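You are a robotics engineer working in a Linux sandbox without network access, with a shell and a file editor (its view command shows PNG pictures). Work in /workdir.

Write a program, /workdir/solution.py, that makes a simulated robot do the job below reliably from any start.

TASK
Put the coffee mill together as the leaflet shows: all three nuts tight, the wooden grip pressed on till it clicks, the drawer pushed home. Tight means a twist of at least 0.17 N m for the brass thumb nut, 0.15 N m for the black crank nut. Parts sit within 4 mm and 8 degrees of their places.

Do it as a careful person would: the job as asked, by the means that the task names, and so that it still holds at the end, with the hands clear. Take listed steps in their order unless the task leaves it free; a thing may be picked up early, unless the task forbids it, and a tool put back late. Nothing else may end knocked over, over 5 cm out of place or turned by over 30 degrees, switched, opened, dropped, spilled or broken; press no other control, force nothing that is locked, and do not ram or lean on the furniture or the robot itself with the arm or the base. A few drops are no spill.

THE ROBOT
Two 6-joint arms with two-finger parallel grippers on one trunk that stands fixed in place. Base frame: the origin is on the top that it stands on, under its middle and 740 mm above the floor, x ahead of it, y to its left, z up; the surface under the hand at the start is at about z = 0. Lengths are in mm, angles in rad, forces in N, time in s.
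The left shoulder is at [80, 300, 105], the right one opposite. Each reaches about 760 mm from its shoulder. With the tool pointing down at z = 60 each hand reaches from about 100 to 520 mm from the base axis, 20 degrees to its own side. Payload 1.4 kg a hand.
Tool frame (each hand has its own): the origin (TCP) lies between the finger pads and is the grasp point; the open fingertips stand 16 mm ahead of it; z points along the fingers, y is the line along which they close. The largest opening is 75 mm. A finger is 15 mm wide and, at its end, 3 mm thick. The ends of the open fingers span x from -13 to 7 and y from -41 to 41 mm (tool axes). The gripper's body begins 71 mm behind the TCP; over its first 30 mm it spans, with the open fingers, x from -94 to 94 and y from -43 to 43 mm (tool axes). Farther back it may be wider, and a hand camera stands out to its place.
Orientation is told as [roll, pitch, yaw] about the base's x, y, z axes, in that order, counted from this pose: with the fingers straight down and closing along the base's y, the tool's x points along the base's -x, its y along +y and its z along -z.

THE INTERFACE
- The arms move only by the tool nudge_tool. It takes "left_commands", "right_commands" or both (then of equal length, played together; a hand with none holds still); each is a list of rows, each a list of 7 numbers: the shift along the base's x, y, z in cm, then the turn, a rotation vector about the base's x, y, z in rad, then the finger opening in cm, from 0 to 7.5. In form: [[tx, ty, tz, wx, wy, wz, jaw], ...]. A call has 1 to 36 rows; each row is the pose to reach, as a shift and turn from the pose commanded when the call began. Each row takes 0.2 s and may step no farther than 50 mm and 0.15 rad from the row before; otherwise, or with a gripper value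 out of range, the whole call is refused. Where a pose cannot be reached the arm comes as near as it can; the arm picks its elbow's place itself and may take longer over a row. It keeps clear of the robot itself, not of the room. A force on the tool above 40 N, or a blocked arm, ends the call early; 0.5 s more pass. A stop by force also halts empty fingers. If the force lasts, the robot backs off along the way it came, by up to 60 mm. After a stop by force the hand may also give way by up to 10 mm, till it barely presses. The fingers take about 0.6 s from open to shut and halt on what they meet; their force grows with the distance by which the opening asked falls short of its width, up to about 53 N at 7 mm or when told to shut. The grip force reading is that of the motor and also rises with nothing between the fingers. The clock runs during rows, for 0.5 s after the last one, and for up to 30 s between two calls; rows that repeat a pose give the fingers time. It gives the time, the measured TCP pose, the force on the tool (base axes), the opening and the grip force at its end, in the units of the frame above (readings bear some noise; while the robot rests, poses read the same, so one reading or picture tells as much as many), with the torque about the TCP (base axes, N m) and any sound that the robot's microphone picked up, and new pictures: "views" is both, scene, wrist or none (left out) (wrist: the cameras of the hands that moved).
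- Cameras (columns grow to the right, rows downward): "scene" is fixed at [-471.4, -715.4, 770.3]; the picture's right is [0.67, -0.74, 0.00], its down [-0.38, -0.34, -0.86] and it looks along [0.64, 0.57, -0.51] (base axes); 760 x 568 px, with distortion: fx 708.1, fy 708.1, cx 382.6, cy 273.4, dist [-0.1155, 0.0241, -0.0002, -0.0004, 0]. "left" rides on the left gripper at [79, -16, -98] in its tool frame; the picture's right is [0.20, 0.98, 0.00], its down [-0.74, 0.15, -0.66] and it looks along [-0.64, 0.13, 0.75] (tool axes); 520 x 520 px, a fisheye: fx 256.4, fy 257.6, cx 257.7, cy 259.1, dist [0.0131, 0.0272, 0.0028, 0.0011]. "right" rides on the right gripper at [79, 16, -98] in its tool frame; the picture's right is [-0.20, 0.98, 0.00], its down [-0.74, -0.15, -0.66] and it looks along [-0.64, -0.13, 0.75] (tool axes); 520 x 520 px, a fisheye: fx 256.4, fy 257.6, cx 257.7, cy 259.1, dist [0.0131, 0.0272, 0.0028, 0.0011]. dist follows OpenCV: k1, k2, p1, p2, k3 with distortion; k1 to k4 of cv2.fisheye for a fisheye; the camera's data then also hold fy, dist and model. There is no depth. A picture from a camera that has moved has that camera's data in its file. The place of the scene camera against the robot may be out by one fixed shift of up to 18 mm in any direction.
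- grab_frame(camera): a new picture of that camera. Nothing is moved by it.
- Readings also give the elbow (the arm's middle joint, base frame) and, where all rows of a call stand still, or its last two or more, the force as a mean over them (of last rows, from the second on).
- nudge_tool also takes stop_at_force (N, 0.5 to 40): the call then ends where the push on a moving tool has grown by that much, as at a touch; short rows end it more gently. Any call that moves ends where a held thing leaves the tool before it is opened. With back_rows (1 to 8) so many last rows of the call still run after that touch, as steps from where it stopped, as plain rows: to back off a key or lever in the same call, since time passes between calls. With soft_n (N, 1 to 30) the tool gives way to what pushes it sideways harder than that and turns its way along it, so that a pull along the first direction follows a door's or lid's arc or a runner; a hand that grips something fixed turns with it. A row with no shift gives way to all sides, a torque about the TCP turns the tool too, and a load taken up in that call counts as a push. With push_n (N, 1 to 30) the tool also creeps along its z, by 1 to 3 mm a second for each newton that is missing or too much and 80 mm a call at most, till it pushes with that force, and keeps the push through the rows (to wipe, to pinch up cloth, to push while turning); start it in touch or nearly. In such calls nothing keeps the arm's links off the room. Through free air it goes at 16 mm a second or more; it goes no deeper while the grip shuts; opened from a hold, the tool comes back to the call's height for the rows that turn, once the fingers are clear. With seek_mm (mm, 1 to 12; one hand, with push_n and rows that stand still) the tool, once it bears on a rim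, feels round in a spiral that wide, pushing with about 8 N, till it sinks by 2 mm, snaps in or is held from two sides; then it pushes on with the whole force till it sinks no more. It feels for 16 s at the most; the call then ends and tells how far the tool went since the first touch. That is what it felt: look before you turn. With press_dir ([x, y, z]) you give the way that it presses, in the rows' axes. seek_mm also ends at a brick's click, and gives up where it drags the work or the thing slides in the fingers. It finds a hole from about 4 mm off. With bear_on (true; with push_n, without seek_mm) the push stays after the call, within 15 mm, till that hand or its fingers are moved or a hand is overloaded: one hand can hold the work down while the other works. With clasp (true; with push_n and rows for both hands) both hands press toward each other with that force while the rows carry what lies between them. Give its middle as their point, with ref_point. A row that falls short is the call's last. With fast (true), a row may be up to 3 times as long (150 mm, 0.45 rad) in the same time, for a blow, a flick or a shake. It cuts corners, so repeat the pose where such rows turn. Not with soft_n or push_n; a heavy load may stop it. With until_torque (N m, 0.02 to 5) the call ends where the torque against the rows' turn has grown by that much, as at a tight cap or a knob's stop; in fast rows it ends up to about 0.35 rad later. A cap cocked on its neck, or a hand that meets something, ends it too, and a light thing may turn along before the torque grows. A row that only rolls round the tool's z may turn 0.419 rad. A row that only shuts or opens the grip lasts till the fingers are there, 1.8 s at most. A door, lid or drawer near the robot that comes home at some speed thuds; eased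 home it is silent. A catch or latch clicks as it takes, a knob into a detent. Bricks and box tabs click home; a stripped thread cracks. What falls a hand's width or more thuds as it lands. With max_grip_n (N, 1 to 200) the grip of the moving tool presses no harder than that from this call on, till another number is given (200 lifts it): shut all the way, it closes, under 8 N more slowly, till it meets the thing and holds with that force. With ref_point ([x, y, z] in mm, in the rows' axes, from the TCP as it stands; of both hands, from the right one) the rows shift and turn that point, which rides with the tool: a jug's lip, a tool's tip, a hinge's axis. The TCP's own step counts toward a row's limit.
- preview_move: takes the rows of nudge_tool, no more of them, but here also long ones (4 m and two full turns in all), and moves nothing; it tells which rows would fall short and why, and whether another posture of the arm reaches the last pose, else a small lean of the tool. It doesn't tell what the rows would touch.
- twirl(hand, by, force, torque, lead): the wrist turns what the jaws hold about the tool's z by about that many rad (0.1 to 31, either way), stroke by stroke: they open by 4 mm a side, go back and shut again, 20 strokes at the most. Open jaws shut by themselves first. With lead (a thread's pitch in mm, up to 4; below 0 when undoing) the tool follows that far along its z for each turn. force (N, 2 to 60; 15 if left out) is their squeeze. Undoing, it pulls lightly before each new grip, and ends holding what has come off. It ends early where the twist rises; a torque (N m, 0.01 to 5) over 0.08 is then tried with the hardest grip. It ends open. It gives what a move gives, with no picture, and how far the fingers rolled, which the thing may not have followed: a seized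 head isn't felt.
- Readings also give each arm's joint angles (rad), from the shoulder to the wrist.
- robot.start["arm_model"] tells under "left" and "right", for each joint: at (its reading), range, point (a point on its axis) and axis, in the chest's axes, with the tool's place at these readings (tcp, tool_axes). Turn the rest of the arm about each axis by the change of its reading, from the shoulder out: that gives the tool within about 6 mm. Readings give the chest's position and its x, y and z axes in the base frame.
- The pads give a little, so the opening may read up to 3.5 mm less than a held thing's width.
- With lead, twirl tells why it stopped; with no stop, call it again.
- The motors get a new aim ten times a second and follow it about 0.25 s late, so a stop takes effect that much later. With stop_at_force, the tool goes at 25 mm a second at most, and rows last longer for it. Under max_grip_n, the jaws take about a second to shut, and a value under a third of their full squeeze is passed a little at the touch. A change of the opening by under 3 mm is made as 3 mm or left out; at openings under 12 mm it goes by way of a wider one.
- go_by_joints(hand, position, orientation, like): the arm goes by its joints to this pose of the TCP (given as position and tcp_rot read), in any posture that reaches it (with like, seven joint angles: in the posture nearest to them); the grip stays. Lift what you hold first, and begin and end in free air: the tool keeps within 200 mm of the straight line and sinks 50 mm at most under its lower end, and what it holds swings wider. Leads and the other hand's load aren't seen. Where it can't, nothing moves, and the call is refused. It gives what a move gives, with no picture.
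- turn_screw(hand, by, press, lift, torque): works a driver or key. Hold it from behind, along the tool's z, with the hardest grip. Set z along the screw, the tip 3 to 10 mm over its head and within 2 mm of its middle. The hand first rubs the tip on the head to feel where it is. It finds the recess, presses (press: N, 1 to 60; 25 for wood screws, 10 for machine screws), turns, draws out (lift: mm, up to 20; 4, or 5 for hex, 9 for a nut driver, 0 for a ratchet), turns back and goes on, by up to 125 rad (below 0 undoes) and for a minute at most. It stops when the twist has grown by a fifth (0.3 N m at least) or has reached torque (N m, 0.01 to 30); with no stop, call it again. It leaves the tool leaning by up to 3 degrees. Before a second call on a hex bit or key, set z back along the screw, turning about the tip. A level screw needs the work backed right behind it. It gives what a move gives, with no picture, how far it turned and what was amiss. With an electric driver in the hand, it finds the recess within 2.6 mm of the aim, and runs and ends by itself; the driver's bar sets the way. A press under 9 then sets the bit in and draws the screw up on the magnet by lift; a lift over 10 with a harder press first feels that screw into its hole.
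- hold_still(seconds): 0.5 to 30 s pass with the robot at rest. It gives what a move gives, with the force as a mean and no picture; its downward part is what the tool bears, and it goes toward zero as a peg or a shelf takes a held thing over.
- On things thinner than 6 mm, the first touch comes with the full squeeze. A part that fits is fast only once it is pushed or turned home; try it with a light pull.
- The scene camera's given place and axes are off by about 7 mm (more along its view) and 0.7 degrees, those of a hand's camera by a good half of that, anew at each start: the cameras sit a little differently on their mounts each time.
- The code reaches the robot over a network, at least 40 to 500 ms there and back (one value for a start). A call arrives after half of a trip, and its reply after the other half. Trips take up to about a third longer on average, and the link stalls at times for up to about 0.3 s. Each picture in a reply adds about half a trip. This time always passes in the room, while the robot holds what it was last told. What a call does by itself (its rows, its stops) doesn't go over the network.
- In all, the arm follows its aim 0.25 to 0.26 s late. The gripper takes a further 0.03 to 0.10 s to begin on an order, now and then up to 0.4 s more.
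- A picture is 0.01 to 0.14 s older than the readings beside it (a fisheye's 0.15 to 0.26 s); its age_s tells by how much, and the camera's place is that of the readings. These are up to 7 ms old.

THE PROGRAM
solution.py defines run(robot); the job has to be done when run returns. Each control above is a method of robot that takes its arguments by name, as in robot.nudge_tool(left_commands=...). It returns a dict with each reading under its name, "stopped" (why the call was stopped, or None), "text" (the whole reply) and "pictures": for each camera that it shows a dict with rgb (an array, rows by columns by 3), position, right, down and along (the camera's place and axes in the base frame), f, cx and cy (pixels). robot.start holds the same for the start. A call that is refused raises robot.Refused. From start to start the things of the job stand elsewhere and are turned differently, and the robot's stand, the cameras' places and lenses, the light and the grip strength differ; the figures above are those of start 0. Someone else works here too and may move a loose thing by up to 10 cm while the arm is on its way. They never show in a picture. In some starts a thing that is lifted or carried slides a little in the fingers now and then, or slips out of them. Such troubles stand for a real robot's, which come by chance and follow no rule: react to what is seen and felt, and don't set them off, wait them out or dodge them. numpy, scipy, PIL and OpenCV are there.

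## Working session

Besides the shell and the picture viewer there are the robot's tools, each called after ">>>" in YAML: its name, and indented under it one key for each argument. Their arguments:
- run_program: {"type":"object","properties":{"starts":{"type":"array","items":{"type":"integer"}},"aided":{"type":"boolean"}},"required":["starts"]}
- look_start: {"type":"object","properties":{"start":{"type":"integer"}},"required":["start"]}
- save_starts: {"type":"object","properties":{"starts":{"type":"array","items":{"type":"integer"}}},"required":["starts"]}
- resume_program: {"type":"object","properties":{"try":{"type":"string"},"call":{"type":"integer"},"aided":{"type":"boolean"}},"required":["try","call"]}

Start 0 reads:
clock: 0.0
left_position: [399.7, 296.6, 117.2]
left_tcp_rot: [-0.007, -0.009, 0.008]
left_contact_force: [-0.4, 0.0, 0.3]
left_torque: [0.02, -0.02, -0.02]
left_finger_gap: 75.0
left_gripper_force: 0.0
left_joint angles: [0.005, 0.429, 0.0, 1.332, 1.372, 1.564, 0.014]
left_elbow: [189.9, 299.0, 345.0]
right_position: [399.7, -296.8, 130.4]
right_tcp_rot: [0.007, -0.007, -0.007]
right_contact_force: [-1.0, -0.9, 0.3]
right_torque: [-0.02, -0.01, -0.01]
right_finger_gap: 75.0
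right_gripper_force: 0.0
right_joint angles: [0.005, 0.435, 0.0, 1.271, 1.429, 1.564, 0.012]
right_elbow: [191.2, -299.0, 345.1]
chest position: [-0.1, -0.1, 105.1]
chest axes: [[1.0, 0.0, 0.0], [0.0, 1.0, 0.0], [0.0, 0.0, 1.0]]
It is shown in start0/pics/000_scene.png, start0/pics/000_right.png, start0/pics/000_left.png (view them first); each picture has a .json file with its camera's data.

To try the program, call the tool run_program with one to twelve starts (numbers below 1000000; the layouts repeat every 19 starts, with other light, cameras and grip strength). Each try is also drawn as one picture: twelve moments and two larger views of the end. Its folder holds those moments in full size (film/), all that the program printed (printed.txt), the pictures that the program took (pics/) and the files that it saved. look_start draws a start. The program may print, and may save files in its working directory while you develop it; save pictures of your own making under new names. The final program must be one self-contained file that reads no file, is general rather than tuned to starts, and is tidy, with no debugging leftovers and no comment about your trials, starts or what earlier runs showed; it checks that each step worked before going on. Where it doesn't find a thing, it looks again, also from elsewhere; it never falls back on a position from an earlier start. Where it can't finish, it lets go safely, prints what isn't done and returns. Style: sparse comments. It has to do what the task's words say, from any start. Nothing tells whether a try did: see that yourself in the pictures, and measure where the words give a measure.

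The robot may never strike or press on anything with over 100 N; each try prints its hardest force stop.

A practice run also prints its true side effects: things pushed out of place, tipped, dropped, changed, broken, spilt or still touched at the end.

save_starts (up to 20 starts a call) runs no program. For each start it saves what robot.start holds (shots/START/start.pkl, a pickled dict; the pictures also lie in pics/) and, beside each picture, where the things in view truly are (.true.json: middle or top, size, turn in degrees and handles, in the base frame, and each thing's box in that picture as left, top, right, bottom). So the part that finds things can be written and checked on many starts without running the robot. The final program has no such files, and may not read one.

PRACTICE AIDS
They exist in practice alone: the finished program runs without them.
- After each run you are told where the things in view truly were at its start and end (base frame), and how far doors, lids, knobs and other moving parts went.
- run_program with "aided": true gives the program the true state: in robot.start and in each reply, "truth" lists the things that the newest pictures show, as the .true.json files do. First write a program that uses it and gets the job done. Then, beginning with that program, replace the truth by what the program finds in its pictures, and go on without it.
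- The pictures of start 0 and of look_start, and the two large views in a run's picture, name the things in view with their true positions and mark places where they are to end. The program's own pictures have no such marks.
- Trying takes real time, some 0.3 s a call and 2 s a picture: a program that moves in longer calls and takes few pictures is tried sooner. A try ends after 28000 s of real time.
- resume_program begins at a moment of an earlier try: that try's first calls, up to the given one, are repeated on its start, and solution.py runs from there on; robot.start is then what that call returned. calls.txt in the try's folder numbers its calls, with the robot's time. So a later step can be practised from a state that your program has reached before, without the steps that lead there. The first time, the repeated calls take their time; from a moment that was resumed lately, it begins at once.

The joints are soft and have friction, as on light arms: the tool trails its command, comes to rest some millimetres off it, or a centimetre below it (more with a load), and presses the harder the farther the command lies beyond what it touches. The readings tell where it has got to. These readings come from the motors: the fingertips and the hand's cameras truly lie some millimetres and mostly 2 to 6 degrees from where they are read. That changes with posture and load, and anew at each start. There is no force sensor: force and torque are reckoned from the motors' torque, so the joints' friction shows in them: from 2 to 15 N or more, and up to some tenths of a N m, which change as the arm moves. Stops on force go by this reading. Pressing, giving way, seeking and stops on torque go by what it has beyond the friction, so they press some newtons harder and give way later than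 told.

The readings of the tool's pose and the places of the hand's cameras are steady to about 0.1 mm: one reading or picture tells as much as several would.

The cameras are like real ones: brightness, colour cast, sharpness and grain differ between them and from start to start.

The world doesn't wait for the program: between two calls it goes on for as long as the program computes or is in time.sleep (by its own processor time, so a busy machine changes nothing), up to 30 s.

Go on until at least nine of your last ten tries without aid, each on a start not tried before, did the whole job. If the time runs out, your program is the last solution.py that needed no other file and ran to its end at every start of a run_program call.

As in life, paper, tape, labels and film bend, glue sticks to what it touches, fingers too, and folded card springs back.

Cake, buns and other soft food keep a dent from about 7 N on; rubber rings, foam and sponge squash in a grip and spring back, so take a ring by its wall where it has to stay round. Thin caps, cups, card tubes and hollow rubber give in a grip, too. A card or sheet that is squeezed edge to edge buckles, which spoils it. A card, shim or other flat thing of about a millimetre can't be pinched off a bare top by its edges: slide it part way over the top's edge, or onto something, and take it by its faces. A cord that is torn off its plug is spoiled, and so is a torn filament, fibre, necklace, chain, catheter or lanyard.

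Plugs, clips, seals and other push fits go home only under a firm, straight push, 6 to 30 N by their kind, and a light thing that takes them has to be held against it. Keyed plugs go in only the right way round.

```bash
cd /workdir; ls -laR . | head -50; cat start0/pics/*.json; nproc; free -g; python3 -c "import numpy, scipy, cv2, PIL; print(numpy.__version__, scipy.__version__, cv2.__version__, PIL.__version__)"; python3 --version
```

```text
.:
total 16
drwxr-xr-x  4 agent agent 4096 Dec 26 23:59 .
drwxr-xr-x 22 root  root  4096 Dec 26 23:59 ..
drwxr-xr-x  2 agent agent 4096 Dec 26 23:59 pics
drwxr-xr-x  3 agent agent 4096 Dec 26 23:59 start0

./pics:
total 8
drwxr-xr-x 2 agent agent 4096 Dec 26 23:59 .
drwxr-xr-x 4 agent agent 4096 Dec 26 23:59 ..

./start0:
total 12
drwxr-xr-x 3 agent agent 4096 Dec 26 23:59 .
drwxr-xr-x 4 agent agent 4096 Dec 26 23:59 ..
drwxr-xr-x 2 agent agent 4096 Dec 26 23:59 pics

./start0/pics:
total 1420
drwxr-xr-x 2 agent agent   4096 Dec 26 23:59 .
drwxr-xr-x 3 agent agent   4096 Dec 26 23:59 ..
-rw-r--r-- 1 agent agent    269 Jan  1  1970 000_left.json
-rw-r--r-- 1 agent agent 426300 Jan  1  1970 000_left.png
-rw-r--r-- 1 agent agent    270 Jan  1  1970 000_right.json
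-rw-r--r-- 1 agent agent 342761 Jan  1  1970 000_right.png
-rw-r--r-- 1 agent agent    276 Jan  1  1970 000_scene.json
-rw-r--r-- 1 agent agent 657179 Jan  1  1970 000_scene.png
{"position": [319.7, 279.6, 215.3], "right": [-0.2113, 0.9774, -0.0084], "down": [0.7319, 0.1639, 0.6614], "along": [0.6478, 0.1336, -0.75], "f": 256.4, "cx": 257.7, "cy": 259.1, "fy": 257.6, "dist": [0.0131, 0.0272, 0.0028, 0.0011], "model": "fisheye", "age_s": 0.241}{"position": [321.4, -281.0, 228.1], "right": [0.2092, 0.9779, 0.008], "down": [0.7326, -0.1622, 0.661], "along": [0.6476, -0.1323, -0.7504], "f": 256.4, "cx": 257.7, "cy": 259.1, "fy": 257.6, "dist": [0.0131, 0.0272, 0.0028, 0.0011], "model": "fisheye", "age_s": 0.197}{"position": [-471.4, -715.4, 770.3], "right": [0.6677, -0.7444, 0.0], "down": [-0.3826, -0.3432, -0.8578], "along": [0.6386, 0.5727, -0.514], "f": 708.1, "cx": 382.6, "cy": 273.4, "fy": 708.1, "dist": [-0.1155, 0.0241, -0.0002, -0.0004, 0], "model": "radial", "age_s": 0.039}2
               total        used        free      shared  buff/cache   available
Mem:               3           0           3           0           0           3
Swap:              0           0           0
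2.3.5 1.16.1 4.12.0 12.3.0
Python 3.13.15
```

View /workdir/start0/pics/000_scene.png

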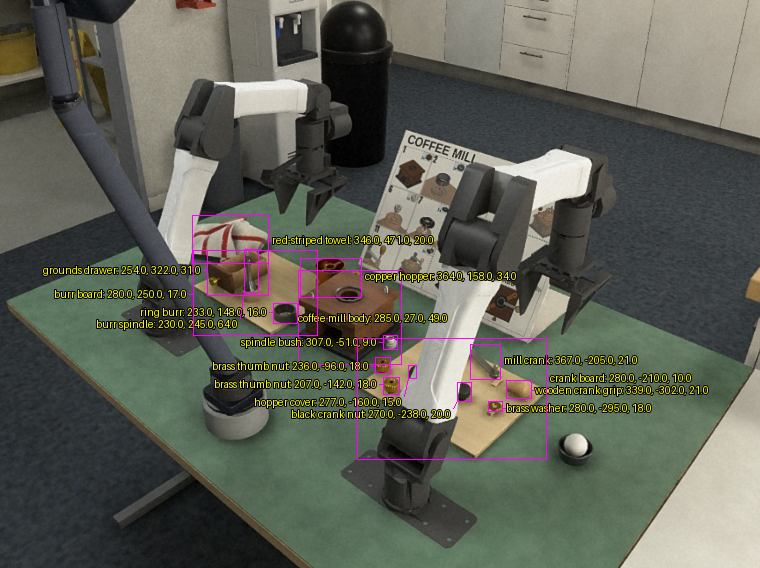

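View /workdir/start0/pics/000_right.png

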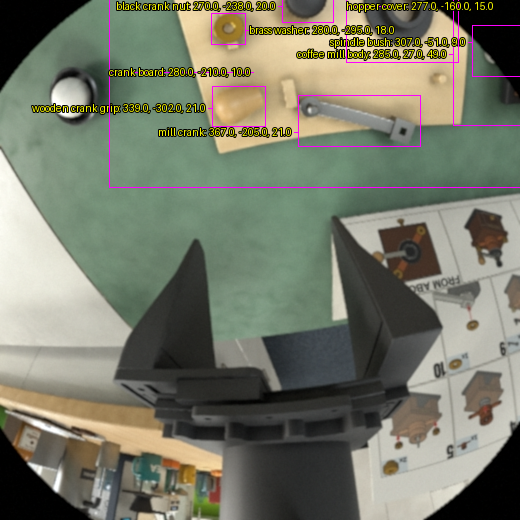

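View /workdir/start0/pics/000_left.png

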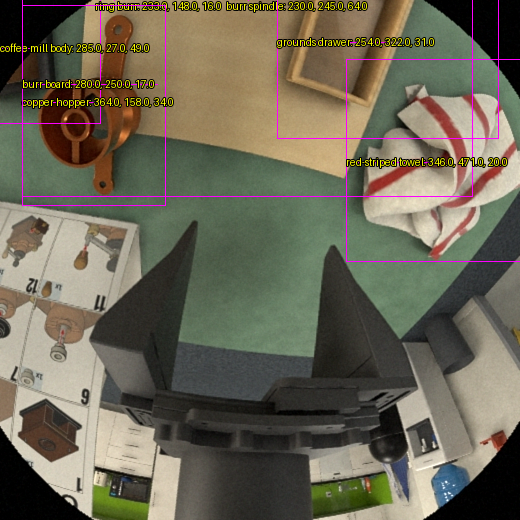

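>>> save_starts:
  starts: [0,1,2,3,4,5,6,7,8,9,10,11,12,13,14,15,16,17,18]

```text
shots/0: start.pkl, pics/000_scene.true.json, pics/000_right.true.json, pics/000_left.true.json
shots/1: start.pkl, pics/000_scene.true.json, pics/000_right.true.json, pics/000_left.true.json
shots/2: start.pkl, pics/000_scene.true.json, pics/000_right.true.json, pics/000_left.true.json
shots/3: start.pkl, pics/000_scene.true.json, pics/000_right.true.json, pics/000_left.true.json
shots/4: start.pkl, pics/000_scene.true.json, pics/000_right.true.json, pics/000_left.true.json
shots/5: start.pkl, pics/000_scene.true.json, pics/000_right.true.json, pics/000_left.true.json
shots/6: start.pkl, pics/000_scene.true.json, pics/000_right.true.json, pics/000_left.true.json
shots/7: start.pkl, pics/000_scene.true.json, pics/000_right.true.json, pics/000_left.true.json
shots/8: start.pkl, pics/000_scene.true.json, pics/000_right.true.json, pics/000_left.true.json
shots/9: start.pkl, pics/000_scene.true.json, pics/000_right.true.json, pics/000_left.true.json
shots/10: start.pkl, pics/000_scene.true.json, pics/000_right.true.json, pics/000_left.true.json
shots/11: start.pkl, pics/000_scene.true.json, pics/000_right.true.json, pics/000_left.true.json
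shots/12: start.pkl, pics/000_scene.true.json, pics/000_right.true.json, pics/000_left.true.json
shots/13: start.pkl, pics/000_scene.true.json, pics/000_right.true.json, pics/000_left.true.json
shots/14: start.pkl, pics/000_scene.true.json, pics/000_right.true.json, pics/000_left.true.json
shots/15: start.pkl, pics/000_scene.true.json, pics/000_right.true.json, pics/000_left.true.json
shots/16: start.pkl, pics/000_scene.true.json, pics/000_right.true.json, pics/000_left.true.json
shots/17: start.pkl, pics/000_scene.true.json, pics/000_right.true.json, pics/000_left.true.json
shots/18: start.pkl, pics/000_scene.true.json, pics/000_right.true.json, pics/000_left.true.json
```

```bash
cd /workdir; ls -R shots/0; python3 -c "
import json,pickle
d=json.load(open('shots/0/pics/000_scene.true.json'))
print(type(d))
for t in (d if isinstance(d,list) else d.items()): print(t)
s=pickle.load(open('shots/0/start.pkl','rb'))
for k,v in s.items():
    if k!='pictures': print(k, repr(v)[:2500])
print(s['pictures'].keys(), {k:(v if k!='rgb' else v.shape) for k,v in s['pictures']['left'].items()})
"
```

```text
shots/0:
pics
start.pkl

shots/0/pics:
000_left.json
000_left.png
000_left.true.json
000_right.json
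000_right.png
000_right.true.json
000_scene.json
000_scene.png
000_scene.true.json
<class 'dict'>
('time_s', 0.0)
('things', [{'name': 'coffee mill body', 'centre': [285.0, 27.0, 49.0], 'size': [135.0, 135.0, 97.0], 'yaw': -85.0, 'tilt': 0, 'foot_top_z': [0.0, 97.0], 'box': [298, 270, 401, 364]}, {'name': 'ring burr', 'centre': [233.0, 148.0, 16.0], 'size': [44.0, 44.0, 16.0], 'yaw': -113.0, 'tilt': 0, 'foot_top_z': [8.0, 24.0], 'box': [273, 303, 297, 323]}, {'name': 'burr spindle', 'centre': [230.0, 245.0, 64.0], 'size': [27.0, 27.0, 111.0], 'yaw': -90.0, 'tilt': 0, 'foot_top_z': [8.0, 119.0], 'box': [244, 249, 258, 292]}, {'name': 'copper hopper', 'centre': [364.0, 158.0, 34.0], 'size': [155.0, 61.0, 52.0], 'yaw': 176.0, 'tilt': 0, 'foot_top_z': [8.0, 60.0], 'box': [300, 258, 361, 297]}, {'name': 'spindle bush', 'centre': [307.0, -51.0, 9.0], 'size': [24.0, 24.0, 17.0], 'yaw': 151.0, 'tilt': 180, 'foot_top_z': [0.0, 17.0], 'box': [383, 335, 397, 349]}, {'name': 'hopper cover', 'centre': [277.0, -160.0, 15.0], 'size': [61.0, 61.0, 13.0], 'yaw': -90.0, 'tilt': 0, 'foot_top_z': [8.0, 21.0], 'box': [408, 365, 416, 378]}, {'name': 'mill crank', 'centre': [367.0, -205.0, 21.0], 'size': [104.0, 20.0, 29.0], 'yaw': -109.0, 'tilt': 3, 'foot_top_z': [4.0, 38.0], 'box': [470, 344, 500, 379]}, {'name': 'brass washer', 'centre': [280.0, -295.0, 18.0], 'size': [22.0, 21.0, 3.0], 'yaw': -90.0, 'tilt': 0, 'foot_top_z': [16.0, 19.0], 'box': [488, 401, 502, 411]}, {'name': 'grounds drawer', 'centre': [254.0, 322.0, 31.0], 'size': [76.0, 123.0, 46.0], 'yaw': -90.0, 'tilt': 0, 'foot_top_z': [8.0, 54.0], 'box': [207, 250, 268, 295]}, {'name': 'brass thumb nut', 'centre': [236.0, -96.0, 18.0], 'size': [25.0, 25.0, 19.0], 'yaw': -31.0, 'tilt': 0, 'foot_top_z': [8.0, 27.0], 'box': [375, 357,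 390, 373]}, {'name': 'brass thumb nut', 'centre': [207.0, -142.0, 18.0], 'size': [25.0, 25.0, 19.0], 'yaw': -16.0, 'tilt': 0, 'foot_top_z': [8.0, 27.0], 'box': [383, 377, 399, 394]}, {'name': 'black crank nut', 'centre': [270.0, -238.0, 20.0], 'size': [28.0, 28.0, 24.0], 'yaw': 11.0, 'tilt': 0, 'foot_top_z': [8.0, 32.0], 'box': [457, 382, 471, 401]}, {'name': 'wooden crank grip', 'centre': [339.0, -302.0, 21.0], 'size': [29.0, 29.0, 36.0], 'yaw': 52.0, 'tilt': 78, 'foot_top_z': [1.0, 41.0], 'box': [506, 380, 531, 398]}, {'name': 'burr board', 'centre': [280.0, 250.0, 17.0], 'size': [240.0, 200.0, 33.0], 'yaw': -90.0, 'tilt': 0, 'foot_top_z': [0.0, 33.0], 'box': [193, 250, 317, 335]}, {'name': 'crank board', 'centre': [280.0, -210.0, 10.0], 'size': [240.0, 200.0, 20.0], 'yaw': -90.0, 'tilt': 0, 'foot_top_z': [0.0, 20.0], 'box': [357, 338, 546, 459]}, {'name': 'red-striped towel', 'centre': [346.0, 471.0, 20.0], 'corners': [[269.0, 572.0, 3.0], [273.0, 407.0, 1.0], [387.0, 388.0, 25.0], [441.0, 548.0, 2.0]], 'top_z': 74.0, 'own_corners': [[441.0, 548.0, 2.0], [374.0, 463.0, 1.0], [283.0, 393.0, 1.0], [299.0, 580.0, 1.0]], 'lies_open': 0.24, 'box': [192, 215, 268, 263]}])
stopped None
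text 'clock: 0.0\nleft_position: [399.7, 296.6, 117.2]\nleft_tcp_rot: [-0.007, -0.009, 0.008]\nleft_contact_force: [-0.4, 0.0, 0.3]\nleft_torque: [0.02, -0.02, -0.02]\nleft_finger_gap: 75.0\nleft_gripper_force: 0.0\nleft_joint angles: [0.005, 0.429, 0.0, 1.332, 1.372, 1.564, 0.014]\nleft_elbow: [189.9, 299.0, 345.0]\nright_position: [399.7, -296.8, 130.4]\nright_tcp_rot: [0.007, -0.007, -0.007]\nright_contact_force: [-1.0, -0.9, 0.3]\nright_torque: [-0.02, -0.01, -0.01]\nright_finger_gap: 75.0\nright_gripper_force: 0.0\nright_joint angles: [0.005, 0.435, 0.0, 1.271, 1.429, 1.564, 0.012]\nright_elbow: [191.2, -299.0, 345.1]\nchest position: [-0.1, -0.1, 105.1]\nchest axes: [[1.0, 0.0, 0.0], [0.0, 1.0, 0.0], [0.0, 0.0, 1.0]]'
clock 0.0
left_position [399.7, 296.6, 117.2]
left_tcp_rot [-0.007, -0.009, 0.008]
left_contact_force [-0.4, 0.0, 0.3]
left_torque [0.02, -0.02, -0.02]
left_finger_gap 75.0
left_gripper_force 0.0
left_joint angles [0.005, 0.429, 0.0, 1.332, 1.372, 1.564, 0.014]
left_elbow [189.9, 299.0, 345.0]
right_position [399.7, -296.8, 130.4]
right_tcp_rot [0.007, -0.007, -0.007]
right_contact_force [-1.0, -0.9, 0.3]
right_torque [-0.02, -0.01, -0.01]
right_finger_gap 75.0
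right_gripper_force 0.0
right_joint angles [0.005, 0.435, 0.0, 1.271, 1.429, 1.564, 0.012]
right_elbow [191.2, -299.0, 345.1]
chest position [-0.1, -0.1, 105.1]
chest axes [[1.0, 0.0, 0.0], [0.0, 1.0, 0.0], [0.0, 0.0, 1.0]]
arm_model {'left': {'at': [0.00506, 0.42865, 0.0, 1.33204, 1.37235, 1.56399, 0.01379], 'range': [[-2.58309, 3.01942], [-1.53589, 2.05949], [0.0, 0.0], [0.03491, 3.05433], [-1.53589, 1.53589], [0.03491, 3.10669], [-2.05949, 2.05949]], 'point': [[60.0, 300.0, -40.9], [80.0, 299.9, 0.0], [80.0, 299.9, 0.0], [189.7, 299.3, 240.2], [441.6, 298.1, 252.8], [481.8, 297.9, 179.2], [442.6, 297.8, 143.5]], 'axis': [[0.0, 0.0, -1.0], [0.005, 1.0, 0.0], [0.0, 0.0, 0.0], [0.005, 1.0, 0.0], [0.005, 1.0, 0.0], [1.0, -0.005, 0.0086], [-0.0086, 0.0068, 0.9999]], 'slides': [False, False, False, False, False, False, False], 'tcp': [399.7, 296.6, 12.2], 'tool_axes': [[-0.9999, -0.0087, -0.0085], [-0.0087, 0.9999, -0.0069], [0.0086, -0.0068, -0.9999]]}, 'right': {'at': [0.00471, 0.43389, 0.0, 1.27112, 1.42873, 1.56416, 0.01169], 'range': [[-2.58309, 3.01942], [-1.53589, 2.05949], [0.0, 0.0], [0.03491, 3.05433], [-1.53589, 1.53589], [0.03491, 3.10669], [-2.05949, 2.05949]], 'point': [[60.0, -300.0, -40.9], [80.0, -299.9, 0.0], [80.0, -299.9, 0.0], [191.0, -299.4, 239.6], [441.8, -298.2, 266.2], [481.9, -298.0, 192.5], [442.7, -298.0, 156.9]], 'axis': [[0.0, 0.0, 1.0], [-0.0047, 1.0, 0.0], [0.0, 0.0, 0.0], [-0.0047, 1.0, 0.0], [-0.0047, 1.0, 0.0], [-1.0, -0.0047, -0.0078], [0.0078, 0.0067, -0.9999]], 'slides': [False, False, False, False, False, False, False], 'tcp': [399.7, -296.8, 25.6], 'tool_axes': [[-0.9999, 0.0069, -0.0077], [0.0069, 1.0, 0.0067], [0.0078, 0.0067, -0.9999]]}}
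dict_keys(['scene', 'right', 'left']) {'position': array([319.7, 279.6, 215.3]), 'right': array([-0.2113,  0.9774, -0.0084]), 'down': array([0.7319, 0.1639, 0.6614]), 'along': array([ 0.6478,  0.1336, -0.75  ]), 'f': 256.4, 'cx': 257.7, 'cy': 259.1, 'fy': 257.6, 'dist': array([0.0131, 0.0272, 0.0028, 0.0011]), 'model': 'fisheye', 'age_s': 0.241, 'rgb': (520, 520, 3)}
```

```bash
cd /workdir; python3 -c "
import json,glob,cv2,numpy as np
for s in range(19):
    seen={}
    for c in ['scene','left','right']:
        d=json.load(open(f'shots/{s}/pics/000_{c}.true.json'))
        for t in d['things']:
            seen[(t['name'],tuple(t['centre']))]=t
    print('--',s)
    print('; '.join('%s %s y%s t%s'%(t['name'].replace('coffee ','').replace('brass ','').replace('copper ',''),','.join('%d'%v for v in t['centre']),int(t.get('yaw',0)),t.get('tilt')) for k,t in sorted(seen.items())))
ims=[cv2.resize(cv2.imread(f'shots/{s}/pics/000_scene.png'),(507,379),interpolation=cv2.INTER_AREA) for s in range(1,10)]
cv2.imwrite('/tmp/a.png',np.vstack([np.hstack(ims[i*3:i*3+3]) for i in range(3)]))
"
```

```text
-- 0
black crank nut 270,-238,20 y11 t0; thumb nut 207,-142,18 y-16 t0; thumb nut 236,-96,18 y-31 t0; washer 280,-295,18 y-90 t0; burr board 280,250,17 y-90 t0; burr spindle 230,245,64 y-90 t0; mill body 285,27,49 y-85 t0; hopper 364,158,34 y176 t0; crank board 280,-210,10 y-90 t0; grounds drawer 254,322,31 y-90 t0; hopper cover 277,-160,15 y-90 t0; mill crank 367,-205,21 y-109 t3; red-striped towel 346,471,20 y0 tNone; ring burr 233,148,16 y-113 t0; spindle bush 307,-51,9 y151 t180; wooden crank grip 339,-302,21 y52 t78
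-- 1
black crank nut 357,-138,14 y-85 t96; thumb nut 82,10,10 y150 t180; thumb nut 157,-54,18 y-154 t0; washer 230,-195,18 y-90 t0; burr board 230,350,17 y-90 t0; burr spindle 180,345,64 y-90 t0; mill body 248,120,49 y-74 t0; hopper 292,315,34 y-90 t0; grounds drawer 204,422,31 y-90 t0; hopper cover 227,-60,15 y-90 t0; mill crank 111,-136,18 y-167 t8; ring burr 156,269,16 y81 t0; small ball dish 324,-304,10 y-75 t0; spindle bush 316,-40,17 y-104 t0; table football ball 324,-304,22 y105 t0; wooden crank grip 151,-195,21 y70 t78
-- 2
black crank nut 229,20,12 y105 t0; thumb nut 250,-144,18 y82 t0; washer 280,-195,18 y-90 t0; burr board 280,350,17 y-90 t0; burr spindle 230,345,64 y-90 t0; mill body 260,120,49 y-90 t0; mill leaflet 549,139,133 y-84 t0; hopper 342,315,34 y-90 t0; grounds drawer 254,422,31 y-90 t0; hopper cover 241,-66,15 y171 t0; mill crank 382,-185,20 y72 t5; ring burr 225,231,16 y-121 t0; small ball dish 281,-305,10 y-101 t0; spindle bush 311,-122,17 y-16 t0; table football ball 281,-305,22 y79 t0; wooden crank grip 354,-58,21 y-172 t78
-- 3
black crank nut 282,-46,20 y-9 t0; thumb nut 227,-184,18 y37 t0; thumb nut 342,-51,18 y-25 t0; washer 280,-245,18 y-90 t0; burr board 280,300,17 y-90 t0; burr spindle 230,295,64 y-90 t0; mill body 269,71,49 y-93 t0; hopper 360,247,34 y150 t0; grounds drawer 172,389,30 y175 t12; hopper cover 277,-110,15 y-90 t0; mill crank 340,-177,23 y-90 t0; ring burr 225,187,16 y28 t0; small ball dish 354,-357,10 y-74 t0; spindle bush 185,-182,17 y-90 t0; table football ball 354,-357,22 y106 t0; wooden crank grip 406,-174,13 y-83 t78
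-- 4
black crank nut 263,-185,20 y146 t0; thumb nut 231,-33,18 y101 t0; thumb nut 429,-14,18 y-133 t0; washer 330,-195,18 y-90 t0; burr board 330,350,17 y-90 t0; burr spindle 280,345,64 y-90 t0; mill body 331,137,49 y-88 t0; hopper 463,236,30 y-93 t8; grounds drawer 303,422,31 y-90 t0; hopper cover 327,-60,15 y-90 t0; mill crank 412,-114,21 y-84 t3; ring burr 227,265,15 y41 t23; small ball dish 372,-334,10 y-104 t0; spindle bush 385,-25,17 y-90 t0; table football ball 372,-334,22 y76 t0; wooden crank grip 350,17,18 y59 t53
-- 5
black crank nut 247,-206,20 y10 t0; thumb nut 262,-87,18 y-92 t0; thumb nut 262,-43,18 y42 t0; washer 323,-199,18 y-92 t0; burr board 330,350,17 y-90 t0; burr spindle 280,345,64 y-90 t0; mill body 319,115,49 y-23 t0; hopper 404,398,34 y-157 t0; grounds drawer 219,433,30 y75 t6; hopper cover 325,-64,15 y-92 t0; mill crank 420,-105,20 y36 t5; ring burr 269,248,16 y17 t0; small ball dish 341,-307,10 y-116 t0; spindle bush 233,-161,17 y87 t0; table football ball 341,-307,22 y64 t0; wooden crank grip 338,-145,21 y78 t78
-- 6
black crank nut 427,-133,12 y-28 t180; thumb nut 215,-135,18 y-90 t0; thumb nut 269,-26,10 y-37 t0; washer 280,-245,18 y-90 t0; burr board 289,300,17 y-89 t0; burr spindle 239,294,64 y-89 t0; mill body 280,89,49 y-94 t0; hopper 351,266,34 y-89 t0; grounds drawer 261,371,31 y-89 t0; hopper cover 277,-110,15 y-90 t0; mill crank 364,-213,21 y-66 t3; ring burr 240,224,16 y-89 t0; small ball dish 313,-361,10 y-104 t0; spindle bush 218,-49,17 y-16 t0; table football ball 313,-361,22 y76 t0; wooden crank grip 126,-227,13 y34 t78
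-- 7
black crank nut 243,69,12 y-166 t0; thumb nut 256,-96,18 y-160 t0; thumb nut 268,6,18 y-83 t0; washer 330,-145,18 y-90 t0; burr board 330,400,17 y-90 t0; burr spindle 280,395,64 y-90 t0; mill body 310,170,49 y-90 t0; hopper 426,363,34 y-86 t0; grounds drawer 304,472,31 y-90 t0; hopper cover 327,-10,15 y-90 t0; mill crank 390,-77,23 y-90 t0; ring burr 295,276,15 y8 t21; small ball dish 487,-219,10 y-55 t0; spindle bush 295,85,12 y180 t90; table football ball 487,-219,22 y125 t0; wooden crank grip 265,-150,26 y-90 t0
-- 8
black crank nut 324,-4,20 y178 t0; thumb nut 244,-70,18 y87 t0; thumb nut 444,-138,12 y89 t90; washer 330,-195,18 y-90 t0; burr board 330,350,17 y-90 t0; burr spindle 280,345,64 y-90 t0; mill body 273,129,49 y-88 t0; hopper 435,216,32 y-63 t5; grounds drawer 303,422,31 y-90 t0; hopper cover 336,-113,15 y2 t0; mill crank 390,-127,23 y-90 t0; ring burr 292,288,16 y-172 t0; small ball dish 323,-302,10 y-61 t0; spindle bush 396,-10,17 y-30 t0; table football ball 323,-302,22 y119 t0; wooden crank grip 269,-166,21 y27 t78
-- 9
black crank nut 328,-35,20 y171 t0; thumb nut 129,19,10 y-44 t4; thumb nut 165,-85,18 y-90 t0; washer 230,-195,18 y-90 t0; burr board 230,350,17 y-90 t0; burr spindle 180,345,64 y-90 t0; mill body 209,121,49 y-92 t0; hopper 280,256,34 y169 t0; grounds drawer 204,422,31 y-90 t0; hopper cover 212,-14,15 y-110 t0; mill crank 317,-176,19 y-150 t0; ring burr 148,247,16 y61 t0; small ball dish 269,-328,10 y-115 t0; spindle bush 290,18,9 y140 t0; table football ball 269,-328,22 y65 t0; wooden crank grip 166,-129,21 y4 t76
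-- 10
black crank nut 247,-296,20 y-143 t0; thumb nut 289,-148,18 y-11 t0; thumb nut 411,-131,10 y-64 t4; washer 330,-345,18 y-90 t0; burr board 330,200,17 y-90 t0; burr spindle 280,195,64 y-90 t0; mill body 310,-30,49 y-90 t0; hopper 450,82,31 y-72 t10; crank board 330,-260,10 y-90 t0; grounds drawer 260,276,31 y-93 t0; hopper cover 327,-210,15 y-90 t0; mill crank 390,-277,23 y-90 t0; red-striped towel 396,421,20 y0 tNone; ring burr 254,120,16 y-102 t0; spindle bush 301,-283,17 y-30 t0; wooden crank grip 265,-350,26 y-90 t0
-- 11
black crank nut 384,-189,20 y85 t0; thumb nut 282,-49,18 y131 t0; thumb nut 305,-174,18 y33 t0; washer 286,-245,18 y-90 t0; burr board 280,300,17 y-90 t0; burr spindle 230,295,64 y-90 t0; mill body 301,63,49 y-176 t0; hopper 435,304,26 y-118 t0; grounds drawer 254,372,31 y-90 t0; hopper cover 205,-70,15 y37 t0; mill crank 346,-177,23 y-90 t0; ring burr 269,184,16 y-27 t0; small ball dish 347,-358,10 y-63 t0; spindle bush 323,-96,17 y2 t0; table football ball 347,-358,22 y117 t0; wooden crank grip 241,-255,21 y-92 t78
-- 12
black crank nut 215,-95,20 y-90 t0; thumb nut 259,-107,18 y-169 t0; thumb nut 354,-17,18 y91 t0; washer 280,-145,18 y-90 t0; burr board 280,400,17 y-90 t0; burr spindle 230,395,64 y-90 t0; mill body 273,174,49 y-96 t0; hopper 402,308,31 y-87 t9; grounds drawer 253,472,31 y-90 t0; hopper cover 277,-10,15 y-90 t0; mill crank 391,-78,18 y-17 t8; ring burr 263,319,16 y77 t0; small ball dish 361,-262,10 y-76 t0; spindle bush 207,39,17 y81 t0; table football ball 361,-262,22 y104 t0; wooden crank grip 215,-150,26 y-90 t0
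-- 13
black crank nut 211,-81,14 y-20 t96; thumb nut 339,-152,18 y75 t0; thumb nut 426,-206,18 y154 t0; washer 332,-194,18 y-89 t0; burr board 330,350,17 y-90 t0; burr spindle 280,345,64 y-90 t0; mill body 320,124,49 y-89 t0; hopper 467,243,26 y92 t0; grounds drawer 303,422,31 y-90 t0; hopper cover 247,-9,15 y-71 t0; mill crank 391,-69,21 y-138 t3; ring burr 246,270,16 y-14 t0; small ball dish 326,-319,10 y-108 t0; spindle bush 315,-11,17 y92 t0; table football ball 326,-319,22 y72 t0; wooden crank grip 250,-203,21 y-26 t78
-- 14
black crank nut 130,-197,12 y100 t180; thumb nut 218,-95,18 y28 t0; thumb nut 424,-175,10 y26 t180; washer 280,-245,18 y-90 t0; burr board 284,301,17 y-89 t0; burr spindle 234,295,64 y-89 t0; mill body 259,75,49 y-84 t0; hopper 401,228,31 y-88 t11; crank board 280,-160,10 y-90 t0; grounds drawer 256,373,31 y-89 t0; hopper cover 277,-110,15 y-90 t0; mill crank 340,-177,23 y-90 t0; ring burr 187,241,16 y-86 t0; small ball dish 392,-347,10 y-120 t0; spindle bush 375,-66,17 y-177 t0; table football ball 392,-347,22 y60 t0
-- 15
black crank nut 183,-175,12 y61 t180; thumb nut 285,-129,18 y8 t0; thumb nut 331,-123,18 y-37 t0; washer 330,-295,18 y-90 t0; burr board 330,250,17 y-90 t0; burr spindle 280,245,64 y-90 t0; mill body 350,15,49 y82 t0; hopper 469,188,26 y87 t0; crank board 330,-210,10 y-90 t0; grounds drawer 278,322,31 y-91 t0; hopper cover 325,-212,15 y-179 t0; mill crank 390,-227,23 y-90 t0; ring burr 289,190,16 y101 t0; spindle bush 438,-147,11 y83 t63; table football ball 465,-407,22 y100 t0; wooden crank grip 265,-300,26 y-90 t0
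-- 16
black crank nut 275,-151,20 y-27 t0; thumb nut 163,-53,12 y87 t90; thumb nut 257,6,18 y151 t0; washer 280,-195,18 y-90 t0; burr board 285,354,17 y-91 t0; burr spindle 235,350,64 y-91 t0; mill body 260,120,49 y-90 t0; hopper 359,280,34 y-135 t0; grounds drawer 260,427,31 y-91 t0; hopper cover 277,-60,15 y-90 t0; mill crank 325,-171,23 y-83 t0; ring burr 204,277,16 y94 t0; small ball dish 347,-291,10 y-91 t0; spindle bush 361,-16,17 y-171 t0; table football ball 347,-291,22 y89 t0; wooden crank grip 146,66,13 y-47 t76
-- 17
black crank nut 215,-195,20 y-90 t0; thumb nut 220,-102,18 y83 t0; thumb nut 379,-172,18 y-155 t0; washer 280,-245,18 y-90 t0; burr board 296,303,17 y-91 t0; burr spindle 246,299,64 y-91 t0; mill body 230,70,49 y131 t0; hopper 357,266,34 y-91 t0; grounds drawer 271,375,31 y-91 t0; hopper cover 277,-110,15 y-90 t0; mill crank 340,-177,23 y-90 t0; ring burr 210,238,16 y-98 t0; small ball dish 275,-352,10 y-65 t0; spindle bush 364,-88,17 y178 t0; table football ball 275,-352,22 y115 t0; wooden crank grip 156,-269,13 y-156 t78
-- 18
black crank nut 323,24,12 y-89 t0; thumb nut 233,-60,18 y1 t0; thumb nut 339,-152,18 y83 t0; washer 332,-200,18 y-90 t0; burr board 330,350,17 y-90 t0; burr spindle 280,345,64 y-90 t0; mill body 280,136,49 y10 t0; hopper 392,315,34 y-90 t0; grounds drawer 304,422,31 y-90 t0; hopper cover 420,-20,15 y-44 t0; mill crank 370,-102,21 y15 t3; ring burr 309,265,16 y5 t0; small ball dish 375,-326,10 y-65 t0; spindle bush 294,-178,17 y172 t0; table football ball 375,-326,22 y115 t0; wooden crank grip 247,-195,21 y1 t78
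```

View /tmp/a.png

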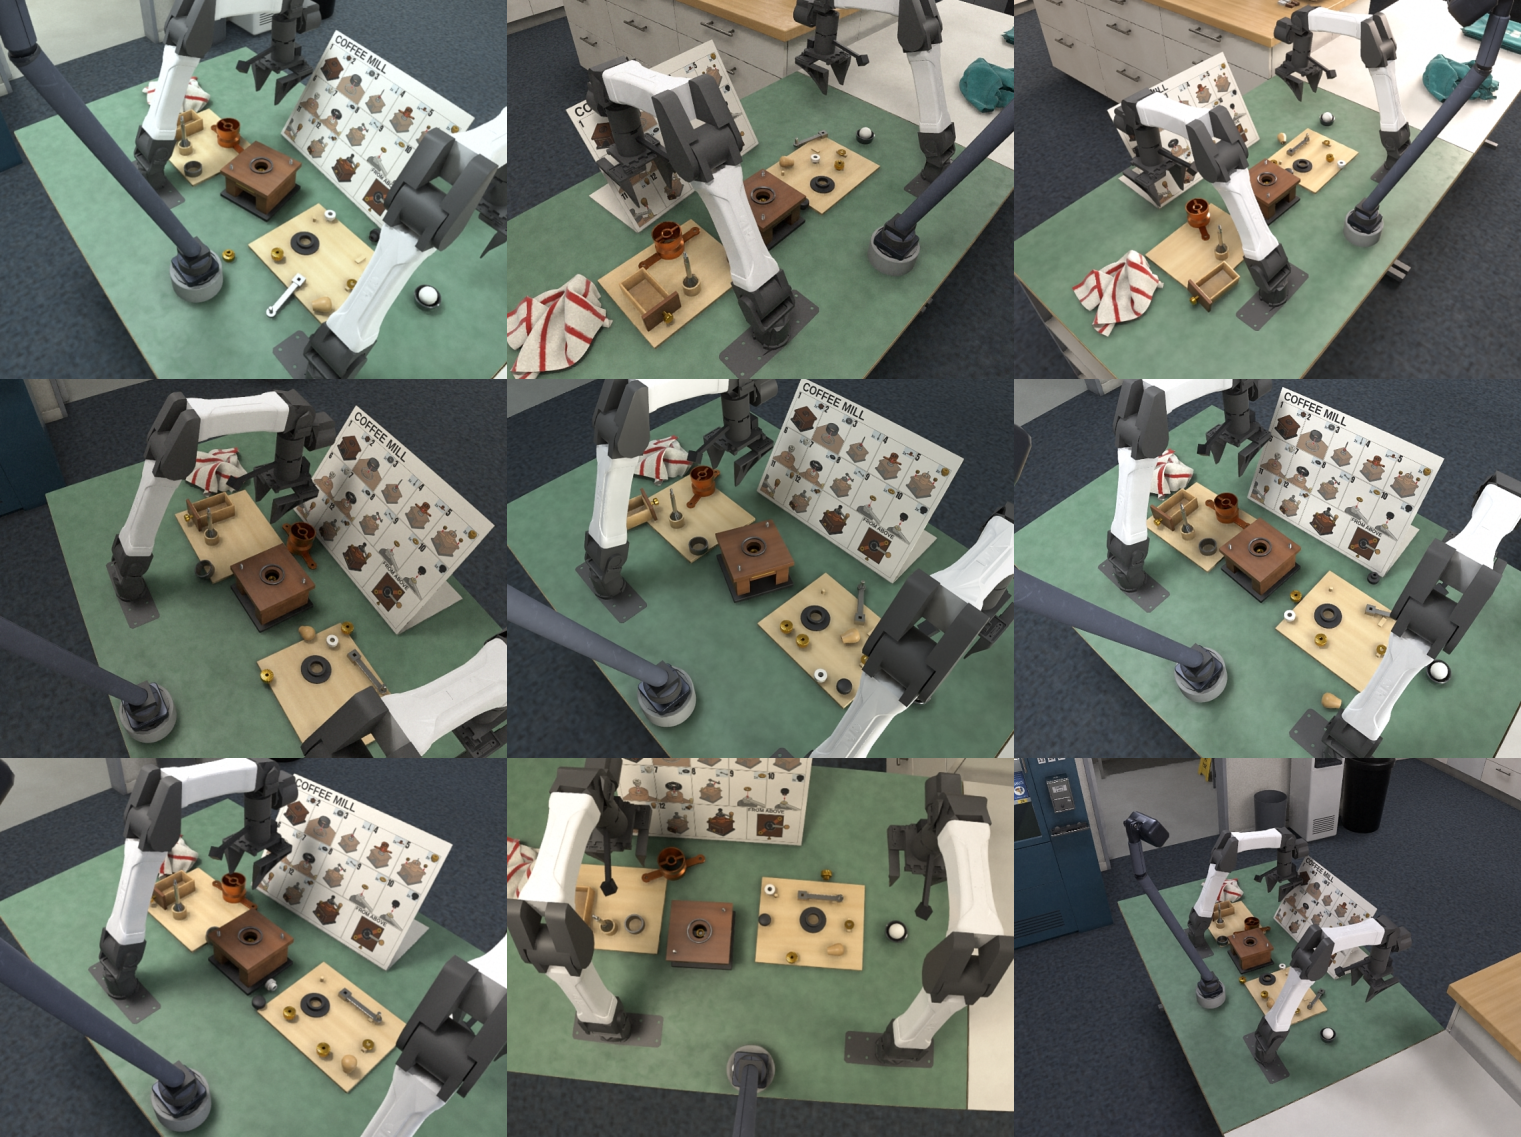

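```bash
cd /workdir; python3 -c "
import json,pickle
for s in range(19):
    d=pickle.load(open(f'shots/{s}/start.pkl','rb'))
    p=d['pictures']
    print(s,d['left_position'],d['right_position'],p['scene']['position'],p['scene']['f'],p['scene']['rgb'].shape,p['left']['f'],p['left']['cx'],p['left']['cy'],p['right']['f'],p['left']['rgb'].shape, d['chest position'])
for s in range(19):
  for c in ['scene','left','right']:
    for t in json.load(open(f'shots/{s}/pics/000_{c}.true.json'))['things']:
        if 'leaflet' in t['name']: print(s,t)
"
cat > solution.py <<'E'
import numpy as np, pickle
from scipy.spatial.transform import Rotation as Rot
def run(robot):
    print([m for m in dir(robot) if not m.startswith('_')])
    def mv(hand,d,w,n,jaw=7.5,views='wrist'):
        rows=[[*(np.array(d)*(i+1)/n/10),*(np.array(w)*(i+1)/n),jaw] for i in range(n)]
        rows=[[float(v) for v in r] for r in rows]
        r=robot.nudge_tool(**{hand+'_commands':rows+[rows[-1]]*2},views=views)
        print(r['text']); print({k:v for k,v in r.items() if k not in('text','pictures','truth')}.keys())
        return r
    mv('right',[0,0,120],[0,0,0],6)
    mv('right',[-100,300,0],[0,0,0],12)
    mv('right',[100,30,0],[0,-0.9,0],12)
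    mv('right',[0,0,-40],[0,-0.4,0],6)
    r=mv('right',[0,100,0],[0,0,0],6,views='both')
    print(r['truth'])
E
```

```text
0 [399.7, 296.6, 117.2] [399.7, -296.8, 130.4] [-471.4 -715.4  770.3] 708.1 (568, 760, 3) 256.4 257.7 259.1 256.4 (520, 520, 3) [-0.1, -0.1, 105.1]
1 [399.9, 296.4, 125.2] [399.8, -297.0, 130.9] [-216.4 -476.5  785.3] 697.3 (568, 760, 3) 256.4 257.7 259.1 256.4 (520, 520, 3) [-0.2, 0.0, 104.7]
2 [399.7, 296.2, 122.5] [399.8, -296.9, 130.8] [-208.8  572.6  717.6] 643.5 (568, 760, 3) 256.4 257.7 259.1 256.4 (520, 520, 3) [-0.0, -0.1, 105.0]
3 [399.8, 296.5, 120.0] [399.8, -297.0, 130.7] [-328.   802.1  946.8] 708.1 (568, 760, 3) 256.4 257.7 259.1 256.4 (520, 520, 3) [0.0, 0.1, 104.9]
4 [399.6, 296.5, 110.3] [399.7, -296.7, 130.7] [  33.7 -377.   883.6] 708.1 (568, 760, 3) 256.4 257.7 259.1 256.4 (520, 520, 3) [-0.1, -0.0, 104.9]
5 [399.2, 296.8, 130.0] [399.5, -297.0, 130.4] [-115.8 -369.5  842.6] 708.1 (568, 760, 3) 256.4 257.7 259.1 256.4 (520, 520, 3) [-0.0, 0.2, 105.0]
6 [399.6, 296.0, 130.8] [399.1, -297.4, 130.8] [-138.6 -313.6  835.1] 638.5 (568, 760, 3) 256.4 257.7 259.1 256.4 (520, 520, 3) [0.1, 0.4, 104.9]
7 [399.1, 296.4, 125.3] [399.0, -296.5, 130.7] [-153.7 -363.9  805. ] 708.1 (568, 760, 3) 256.4 257.7 259.1 256.4 (520, 520, 3) [-0.1, 0.0, 104.9]
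8 [399.5, 296.1, 130.1] [399.9, -296.9, 130.7] [  76.5  -13.4 1018.2] 673.8 (568, 760, 3) 256.4 257.7 259.1 256.4 (520, 520, 3) [-0.0, -0.1, 104.8]
9 [399.2, 296.7, 131.8] [399.4, -297.3, 130.8] [ -348.1 -1085.6  1225.6] 708.1 (568, 760, 3) 256.4 257.7 259.1 256.4 (520, 520, 3) [-0.1, -0.2, 104.8]
10 [399.7, 296.0, 117.1] [397.0, -297.2, 131.5] [108.8  81.9 977.5] 695.9 (568, 760, 3) 256.4 257.7 259.1 256.4 (520, 520, 3) [0.1, 0.0, 104.9]
11 [399.6, 296.6, 133.7] [399.6, -297.7, 131.1] [-333.   466.   656.8] 708.1 (568, 760, 3) 256.4 257.7 259.1 256.4 (520, 520, 3) [0.1, 0.1, 105.0]
12 [399.3, 296.3, 120.0] [399.9, -296.4, 130.5] [ -18.7   95.2 1026. ] 701.4 (568, 760, 3) 256.4 257.7 259.1 256.4 (520, 520, 3) [0.0, -0.0, 105.0]
13 [399.4, 296.2, 130.1] [399.3, -296.6, 130.8] [ -34.7 -357.2  836.8] 640.5 (568, 760, 3) 256.4 257.7 259.1 256.4 (520, 520, 3) [0.0, -0.1, 105.0]
14 [399.8, 296.7, 130.0] [399.8, -297.0, 130.6] [-153.2 -317.7  844.9] 638.2 (568, 760, 3) 256.4 257.7 259.1 256.4 (520, 520, 3) [0.0, 0.0, 104.9]
15 [399.4, 297.2, 132.3] [399.3, -296.6, 132.3] [128.4  11.  991.6] 677.5 (568, 760, 3) 256.4 257.7 259.1 256.4 (520, 520, 3) [0.1, 0.0, 105.0]
16 [399.4, 296.5, 130.2] [399.6, -296.8, 130.5] [ -90.3 -342.2  895.9] 708.1 (568, 760, 3) 256.4 257.7 259.1 256.4 (520, 520, 3) [0.1, -0.2, 105.2]
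17 [399.5, 296.3, 130.4] [399.8, -296.7, 130.6] [  45.5  -72.  1008. ] 638.3 (568, 760, 3) 256.4 257.7 259.1 256.4 (520, 520, 3) [0.0, 0.2, 104.9]
18 [399.6, 297.1, 130.4] [399.4, -296.7, 130.9] [ 57.9 -91.4 997.7] 660.3 (568, 760, 3) 256.4 257.7 259.1 256.4 (520, 520, 3) [-0.1, -0.1, 105.1]
2 {'name': 'coffee mill leaflet', 'centre': [549.0, 139.0, 133.0], 'size': [420.0, 193.0, 265.0], 'yaw': -84.0, 'tilt': 0, 'foot_top_z': [0.0, 265.0], 'box': [87, 59, 377, 351]}
2 {'name': 'coffee mill leaflet', 'centre': [549.0, 139.0, 133.0], 'size': [420.0, 193.0, 265.0], 'yaw': -84.0, 'tilt': 0, 'foot_top_z': [0.0, 265.0], 'box': [-51, 173, 303, 550]}
2 {'name': 'coffee mill leaflet', 'centre': [549.0, 139.0, 133.0], 'size': [420.0, 193.0, 265.0], 'yaw': -84.0, 'tilt': 0, 'foot_top_z': [0.0, 265.0], 'box': [385, 148, 564, 507]}
```

>>> run_program:
  starts: [0]
  aided: true

```text
start 0: the program ran to its end; ended at 11 s after 5 calls; force stops 1, the hardest at 72 N; side effects: mill box is still touched; picture: runs/002_start0/film.png
truly, at the start (base frame, mm): coffee mill body middle [285.0, 27.0, 49.0], turned -85.0 degrees; ring burr middle [233.0, 148.0, 16.0], turned -113.0 degrees; burr spindle middle [230.0, 245.0, 64.0], turned -90.0 degrees; copper hopper middle [364.0, 158.0, 34.0], turned 176.0 degrees; spindle bush middle [307.0, -51.0, 9.0], turned 151.0 degrees; hopper cover middle [277.0, -160.0, 15.0], turned -90.0 degrees; mill crank middle [367.0, -205.0, 21.0], turned -109.0 degrees; brass washer middle [280.0, -295.0, 18.0], turned -90.0 degrees; grounds drawer middle [254.0, 322.0, 31.0], turned -90.0 degrees; brass thumb nut middle [236.0, -96.0, 18.0], turned -31.0 degrees; brass thumb nut middle [207.0, -142.0, 18.0], turned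 -16.0 degrees; black crank nut middle [270.0, -238.0, 20.0], turned 11.0 degrees; wooden crank grip middle [339.0, -302.0, 21.0], turned 52.0 degrees; burr board middle [280.0, 250.0, 17.0], turned -90.0 degrees; crank board middle [280.0, -210.0, 10.0], turned -90.0 degrees; red-striped towel middle [346.0, 471.0, 20.0], its own corners [[441.0, 548.0, 2.0], [374.0, 463.0, 1.0], [283.0, 393.0, 1.0], [299.0, 580.0, 1.0]], 24% lying open
truly, at the end (base frame, mm): coffee mill body middle [282.0, 32.0, 49.0], turned -87.0 degrees; ring burr middle [233.0, 148.0, 16.0], turned -113.0 degrees; burr spindle middle [230.0, 245.0, 64.0], turned -90.0 degrees; copper hopper middle [364.0, 158.0, 34.0], turned 176.0 degrees; hopper cover middle [277.0, -160.0, 15.0], turned -90.0 degrees; mill crank middle [367.0, -205.0, 21.0], turned -109.0 degrees; brass washer middle [280.0, -295.0, 18.0], turned -90.0 degrees; grounds drawer middle [254.0, 322.0, 31.0], turned -90.0 degrees; black crank nut middle [270.0, -238.0, 20.0], turned 11.0 degrees; wooden crank grip middle [339.0, -302.0, 21.0], turned 52.0 degrees; burr board middle [280.0, 250.0, 17.0], turned -90.0 degrees; coffee mill leaflet middle [570.0, -23.0, 133.0], turned -90.0 degrees; red-striped towel middle [346.0, 471.0, 20.0], its own corners [[441.0, 548.0, 2.0], [374.0, 463.0, 1.0], [283.0, 393.0, 1.0], [299.0, 580.0, 1.0]], 24% lying open; crank board middle [280.0, -210.0, 10.0], turned -90.0 degrees
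force', 'left_torque', 'left_finger_gap', 'left_gripper_force', 'left_joint angles', 'left_elbow', 'right_position', 'right_tcp_rot', 'right_contact_force', 'right_mean force', 'right_torque', 'right_finger_gap', 'right_gripper_force', 'right_joint angles', 'right_elbow', "right joints allow a turn about the tool's z of", 'chest position', 'chest axes', 'stops so far'])
[{'name': 'coffee mill body', 'centre': [282.0, 32.0, 49.0], 'size': [135.0, 135.0, 97.0], 'yaw': -87.0, 'tilt': 0, 'foot_top_z': [0.0, 97.0]}, {'name': 'ring burr', 'centre': [233.0, 148.0, 16.0], 'size': [44.0, 44.0, 16.0], 'yaw': -113.0, 'tilt': 0, 'foot_top_z': [8.0, 24.0]}, {'name': 'burr spindle', 'centre': [230.0, 245.0, 64.0], 'size': [27.0, 27.0, 111.0], 'yaw': -90.0, 'tilt': 0, 'foot_top_z': [8.0, 119.0]}, {'name': 'copper hopper', 'centre': [364.0, 158.0, 34.0], 'size': [155.0, 61.0, 52.0], 'yaw': 176.0, 'tilt': 0, 'foot_top_z': [8.0, 60.0]}, {'name': 'hopper cover', 'centre': [277.0, -160.0, 15.0], 'size': [61.0, 61.0, 13.0], 'yaw': -90.0, 'tilt': 0, 'foot_top_z': [8.0, 21.0]}, {'name': 'mill crank', 'centre': [367.0, -205.0, 21.0], 'size': [104.0, 20.0, 29.0], 'yaw': -109.0, 'tilt': 3, 'foot_top_z': [4.0, 38.0]}, {'name': 'brass washer', 'centre': [280.0, -295.0, 18.0], 'size': [22.0, 21.0, 3.0], 'yaw': -90.0, 'tilt': 0, 'foot_top_z': [16.0, 19.0]}, {'name': 'grounds drawer', 'centre': [254.0, 322.0, 31.0], 'size': [76.0, 123.0, 46.0], 'yaw': -90.0, 'tilt': 0, 'foot_top_z': [8.0, 54.0]}, {'name': 'black crank nut', 'centre': [270.0, -238.0, 20.0], 'size': [28.0, 28.0, 24.0], 'yaw': 11.0, 'tilt': 0, 'foot_top_z': [8.0, 32.0]}, {'name': 'wooden crank grip', 'centre': [339.0, -302.0, 21.0], 'size': [29.0, 29.0, 36.0], 'yaw': 52.0, 'tilt': 78, 'foot_top_z': [1.0, 41.0]}, {'name': 'burr board', 'centre':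 [280.0, 250.0, 17.0], 'size': [240.0, 200.0, 33.0], 'yaw': -90.0, 'tilt': 0, 'foot_top_z': [0.0, 33.0]}, {'name': 'coffee mill leaflet', 'centre': [570.0, -23.0, 133.0], 'size': [420.0, 193.0, 265.0], 'yaw': -90.0, 'tilt': 0, 'foot_top_z': [0.0, 265.0]}, {'name': 'red-striped towel', 'centre': [346.0, 471.0, 20.0], 'corners': [[269.0, 572.0, 3.0], [273.0, 407.0, 1.0], [387.0, 388.0, 25.0], [441.0, 548.0, 2.0]], 'top_z': 74.0, 'own_corners': [[441.0, 548.0, 2.0], [374.0, 463.0, 1.0], [283.0, 393.0, 1.0], [299.0, 580.0, 1.0]], 'lies_open': 0.24}, {'name': 'crank board', 'centre': [280.0, -210.0, 10.0], 'size': [240.0, 200.0, 20.0], 'yaw': -90.0, 'tilt': 0, 'foot_top_z': [0.0, 20.0]}]
```

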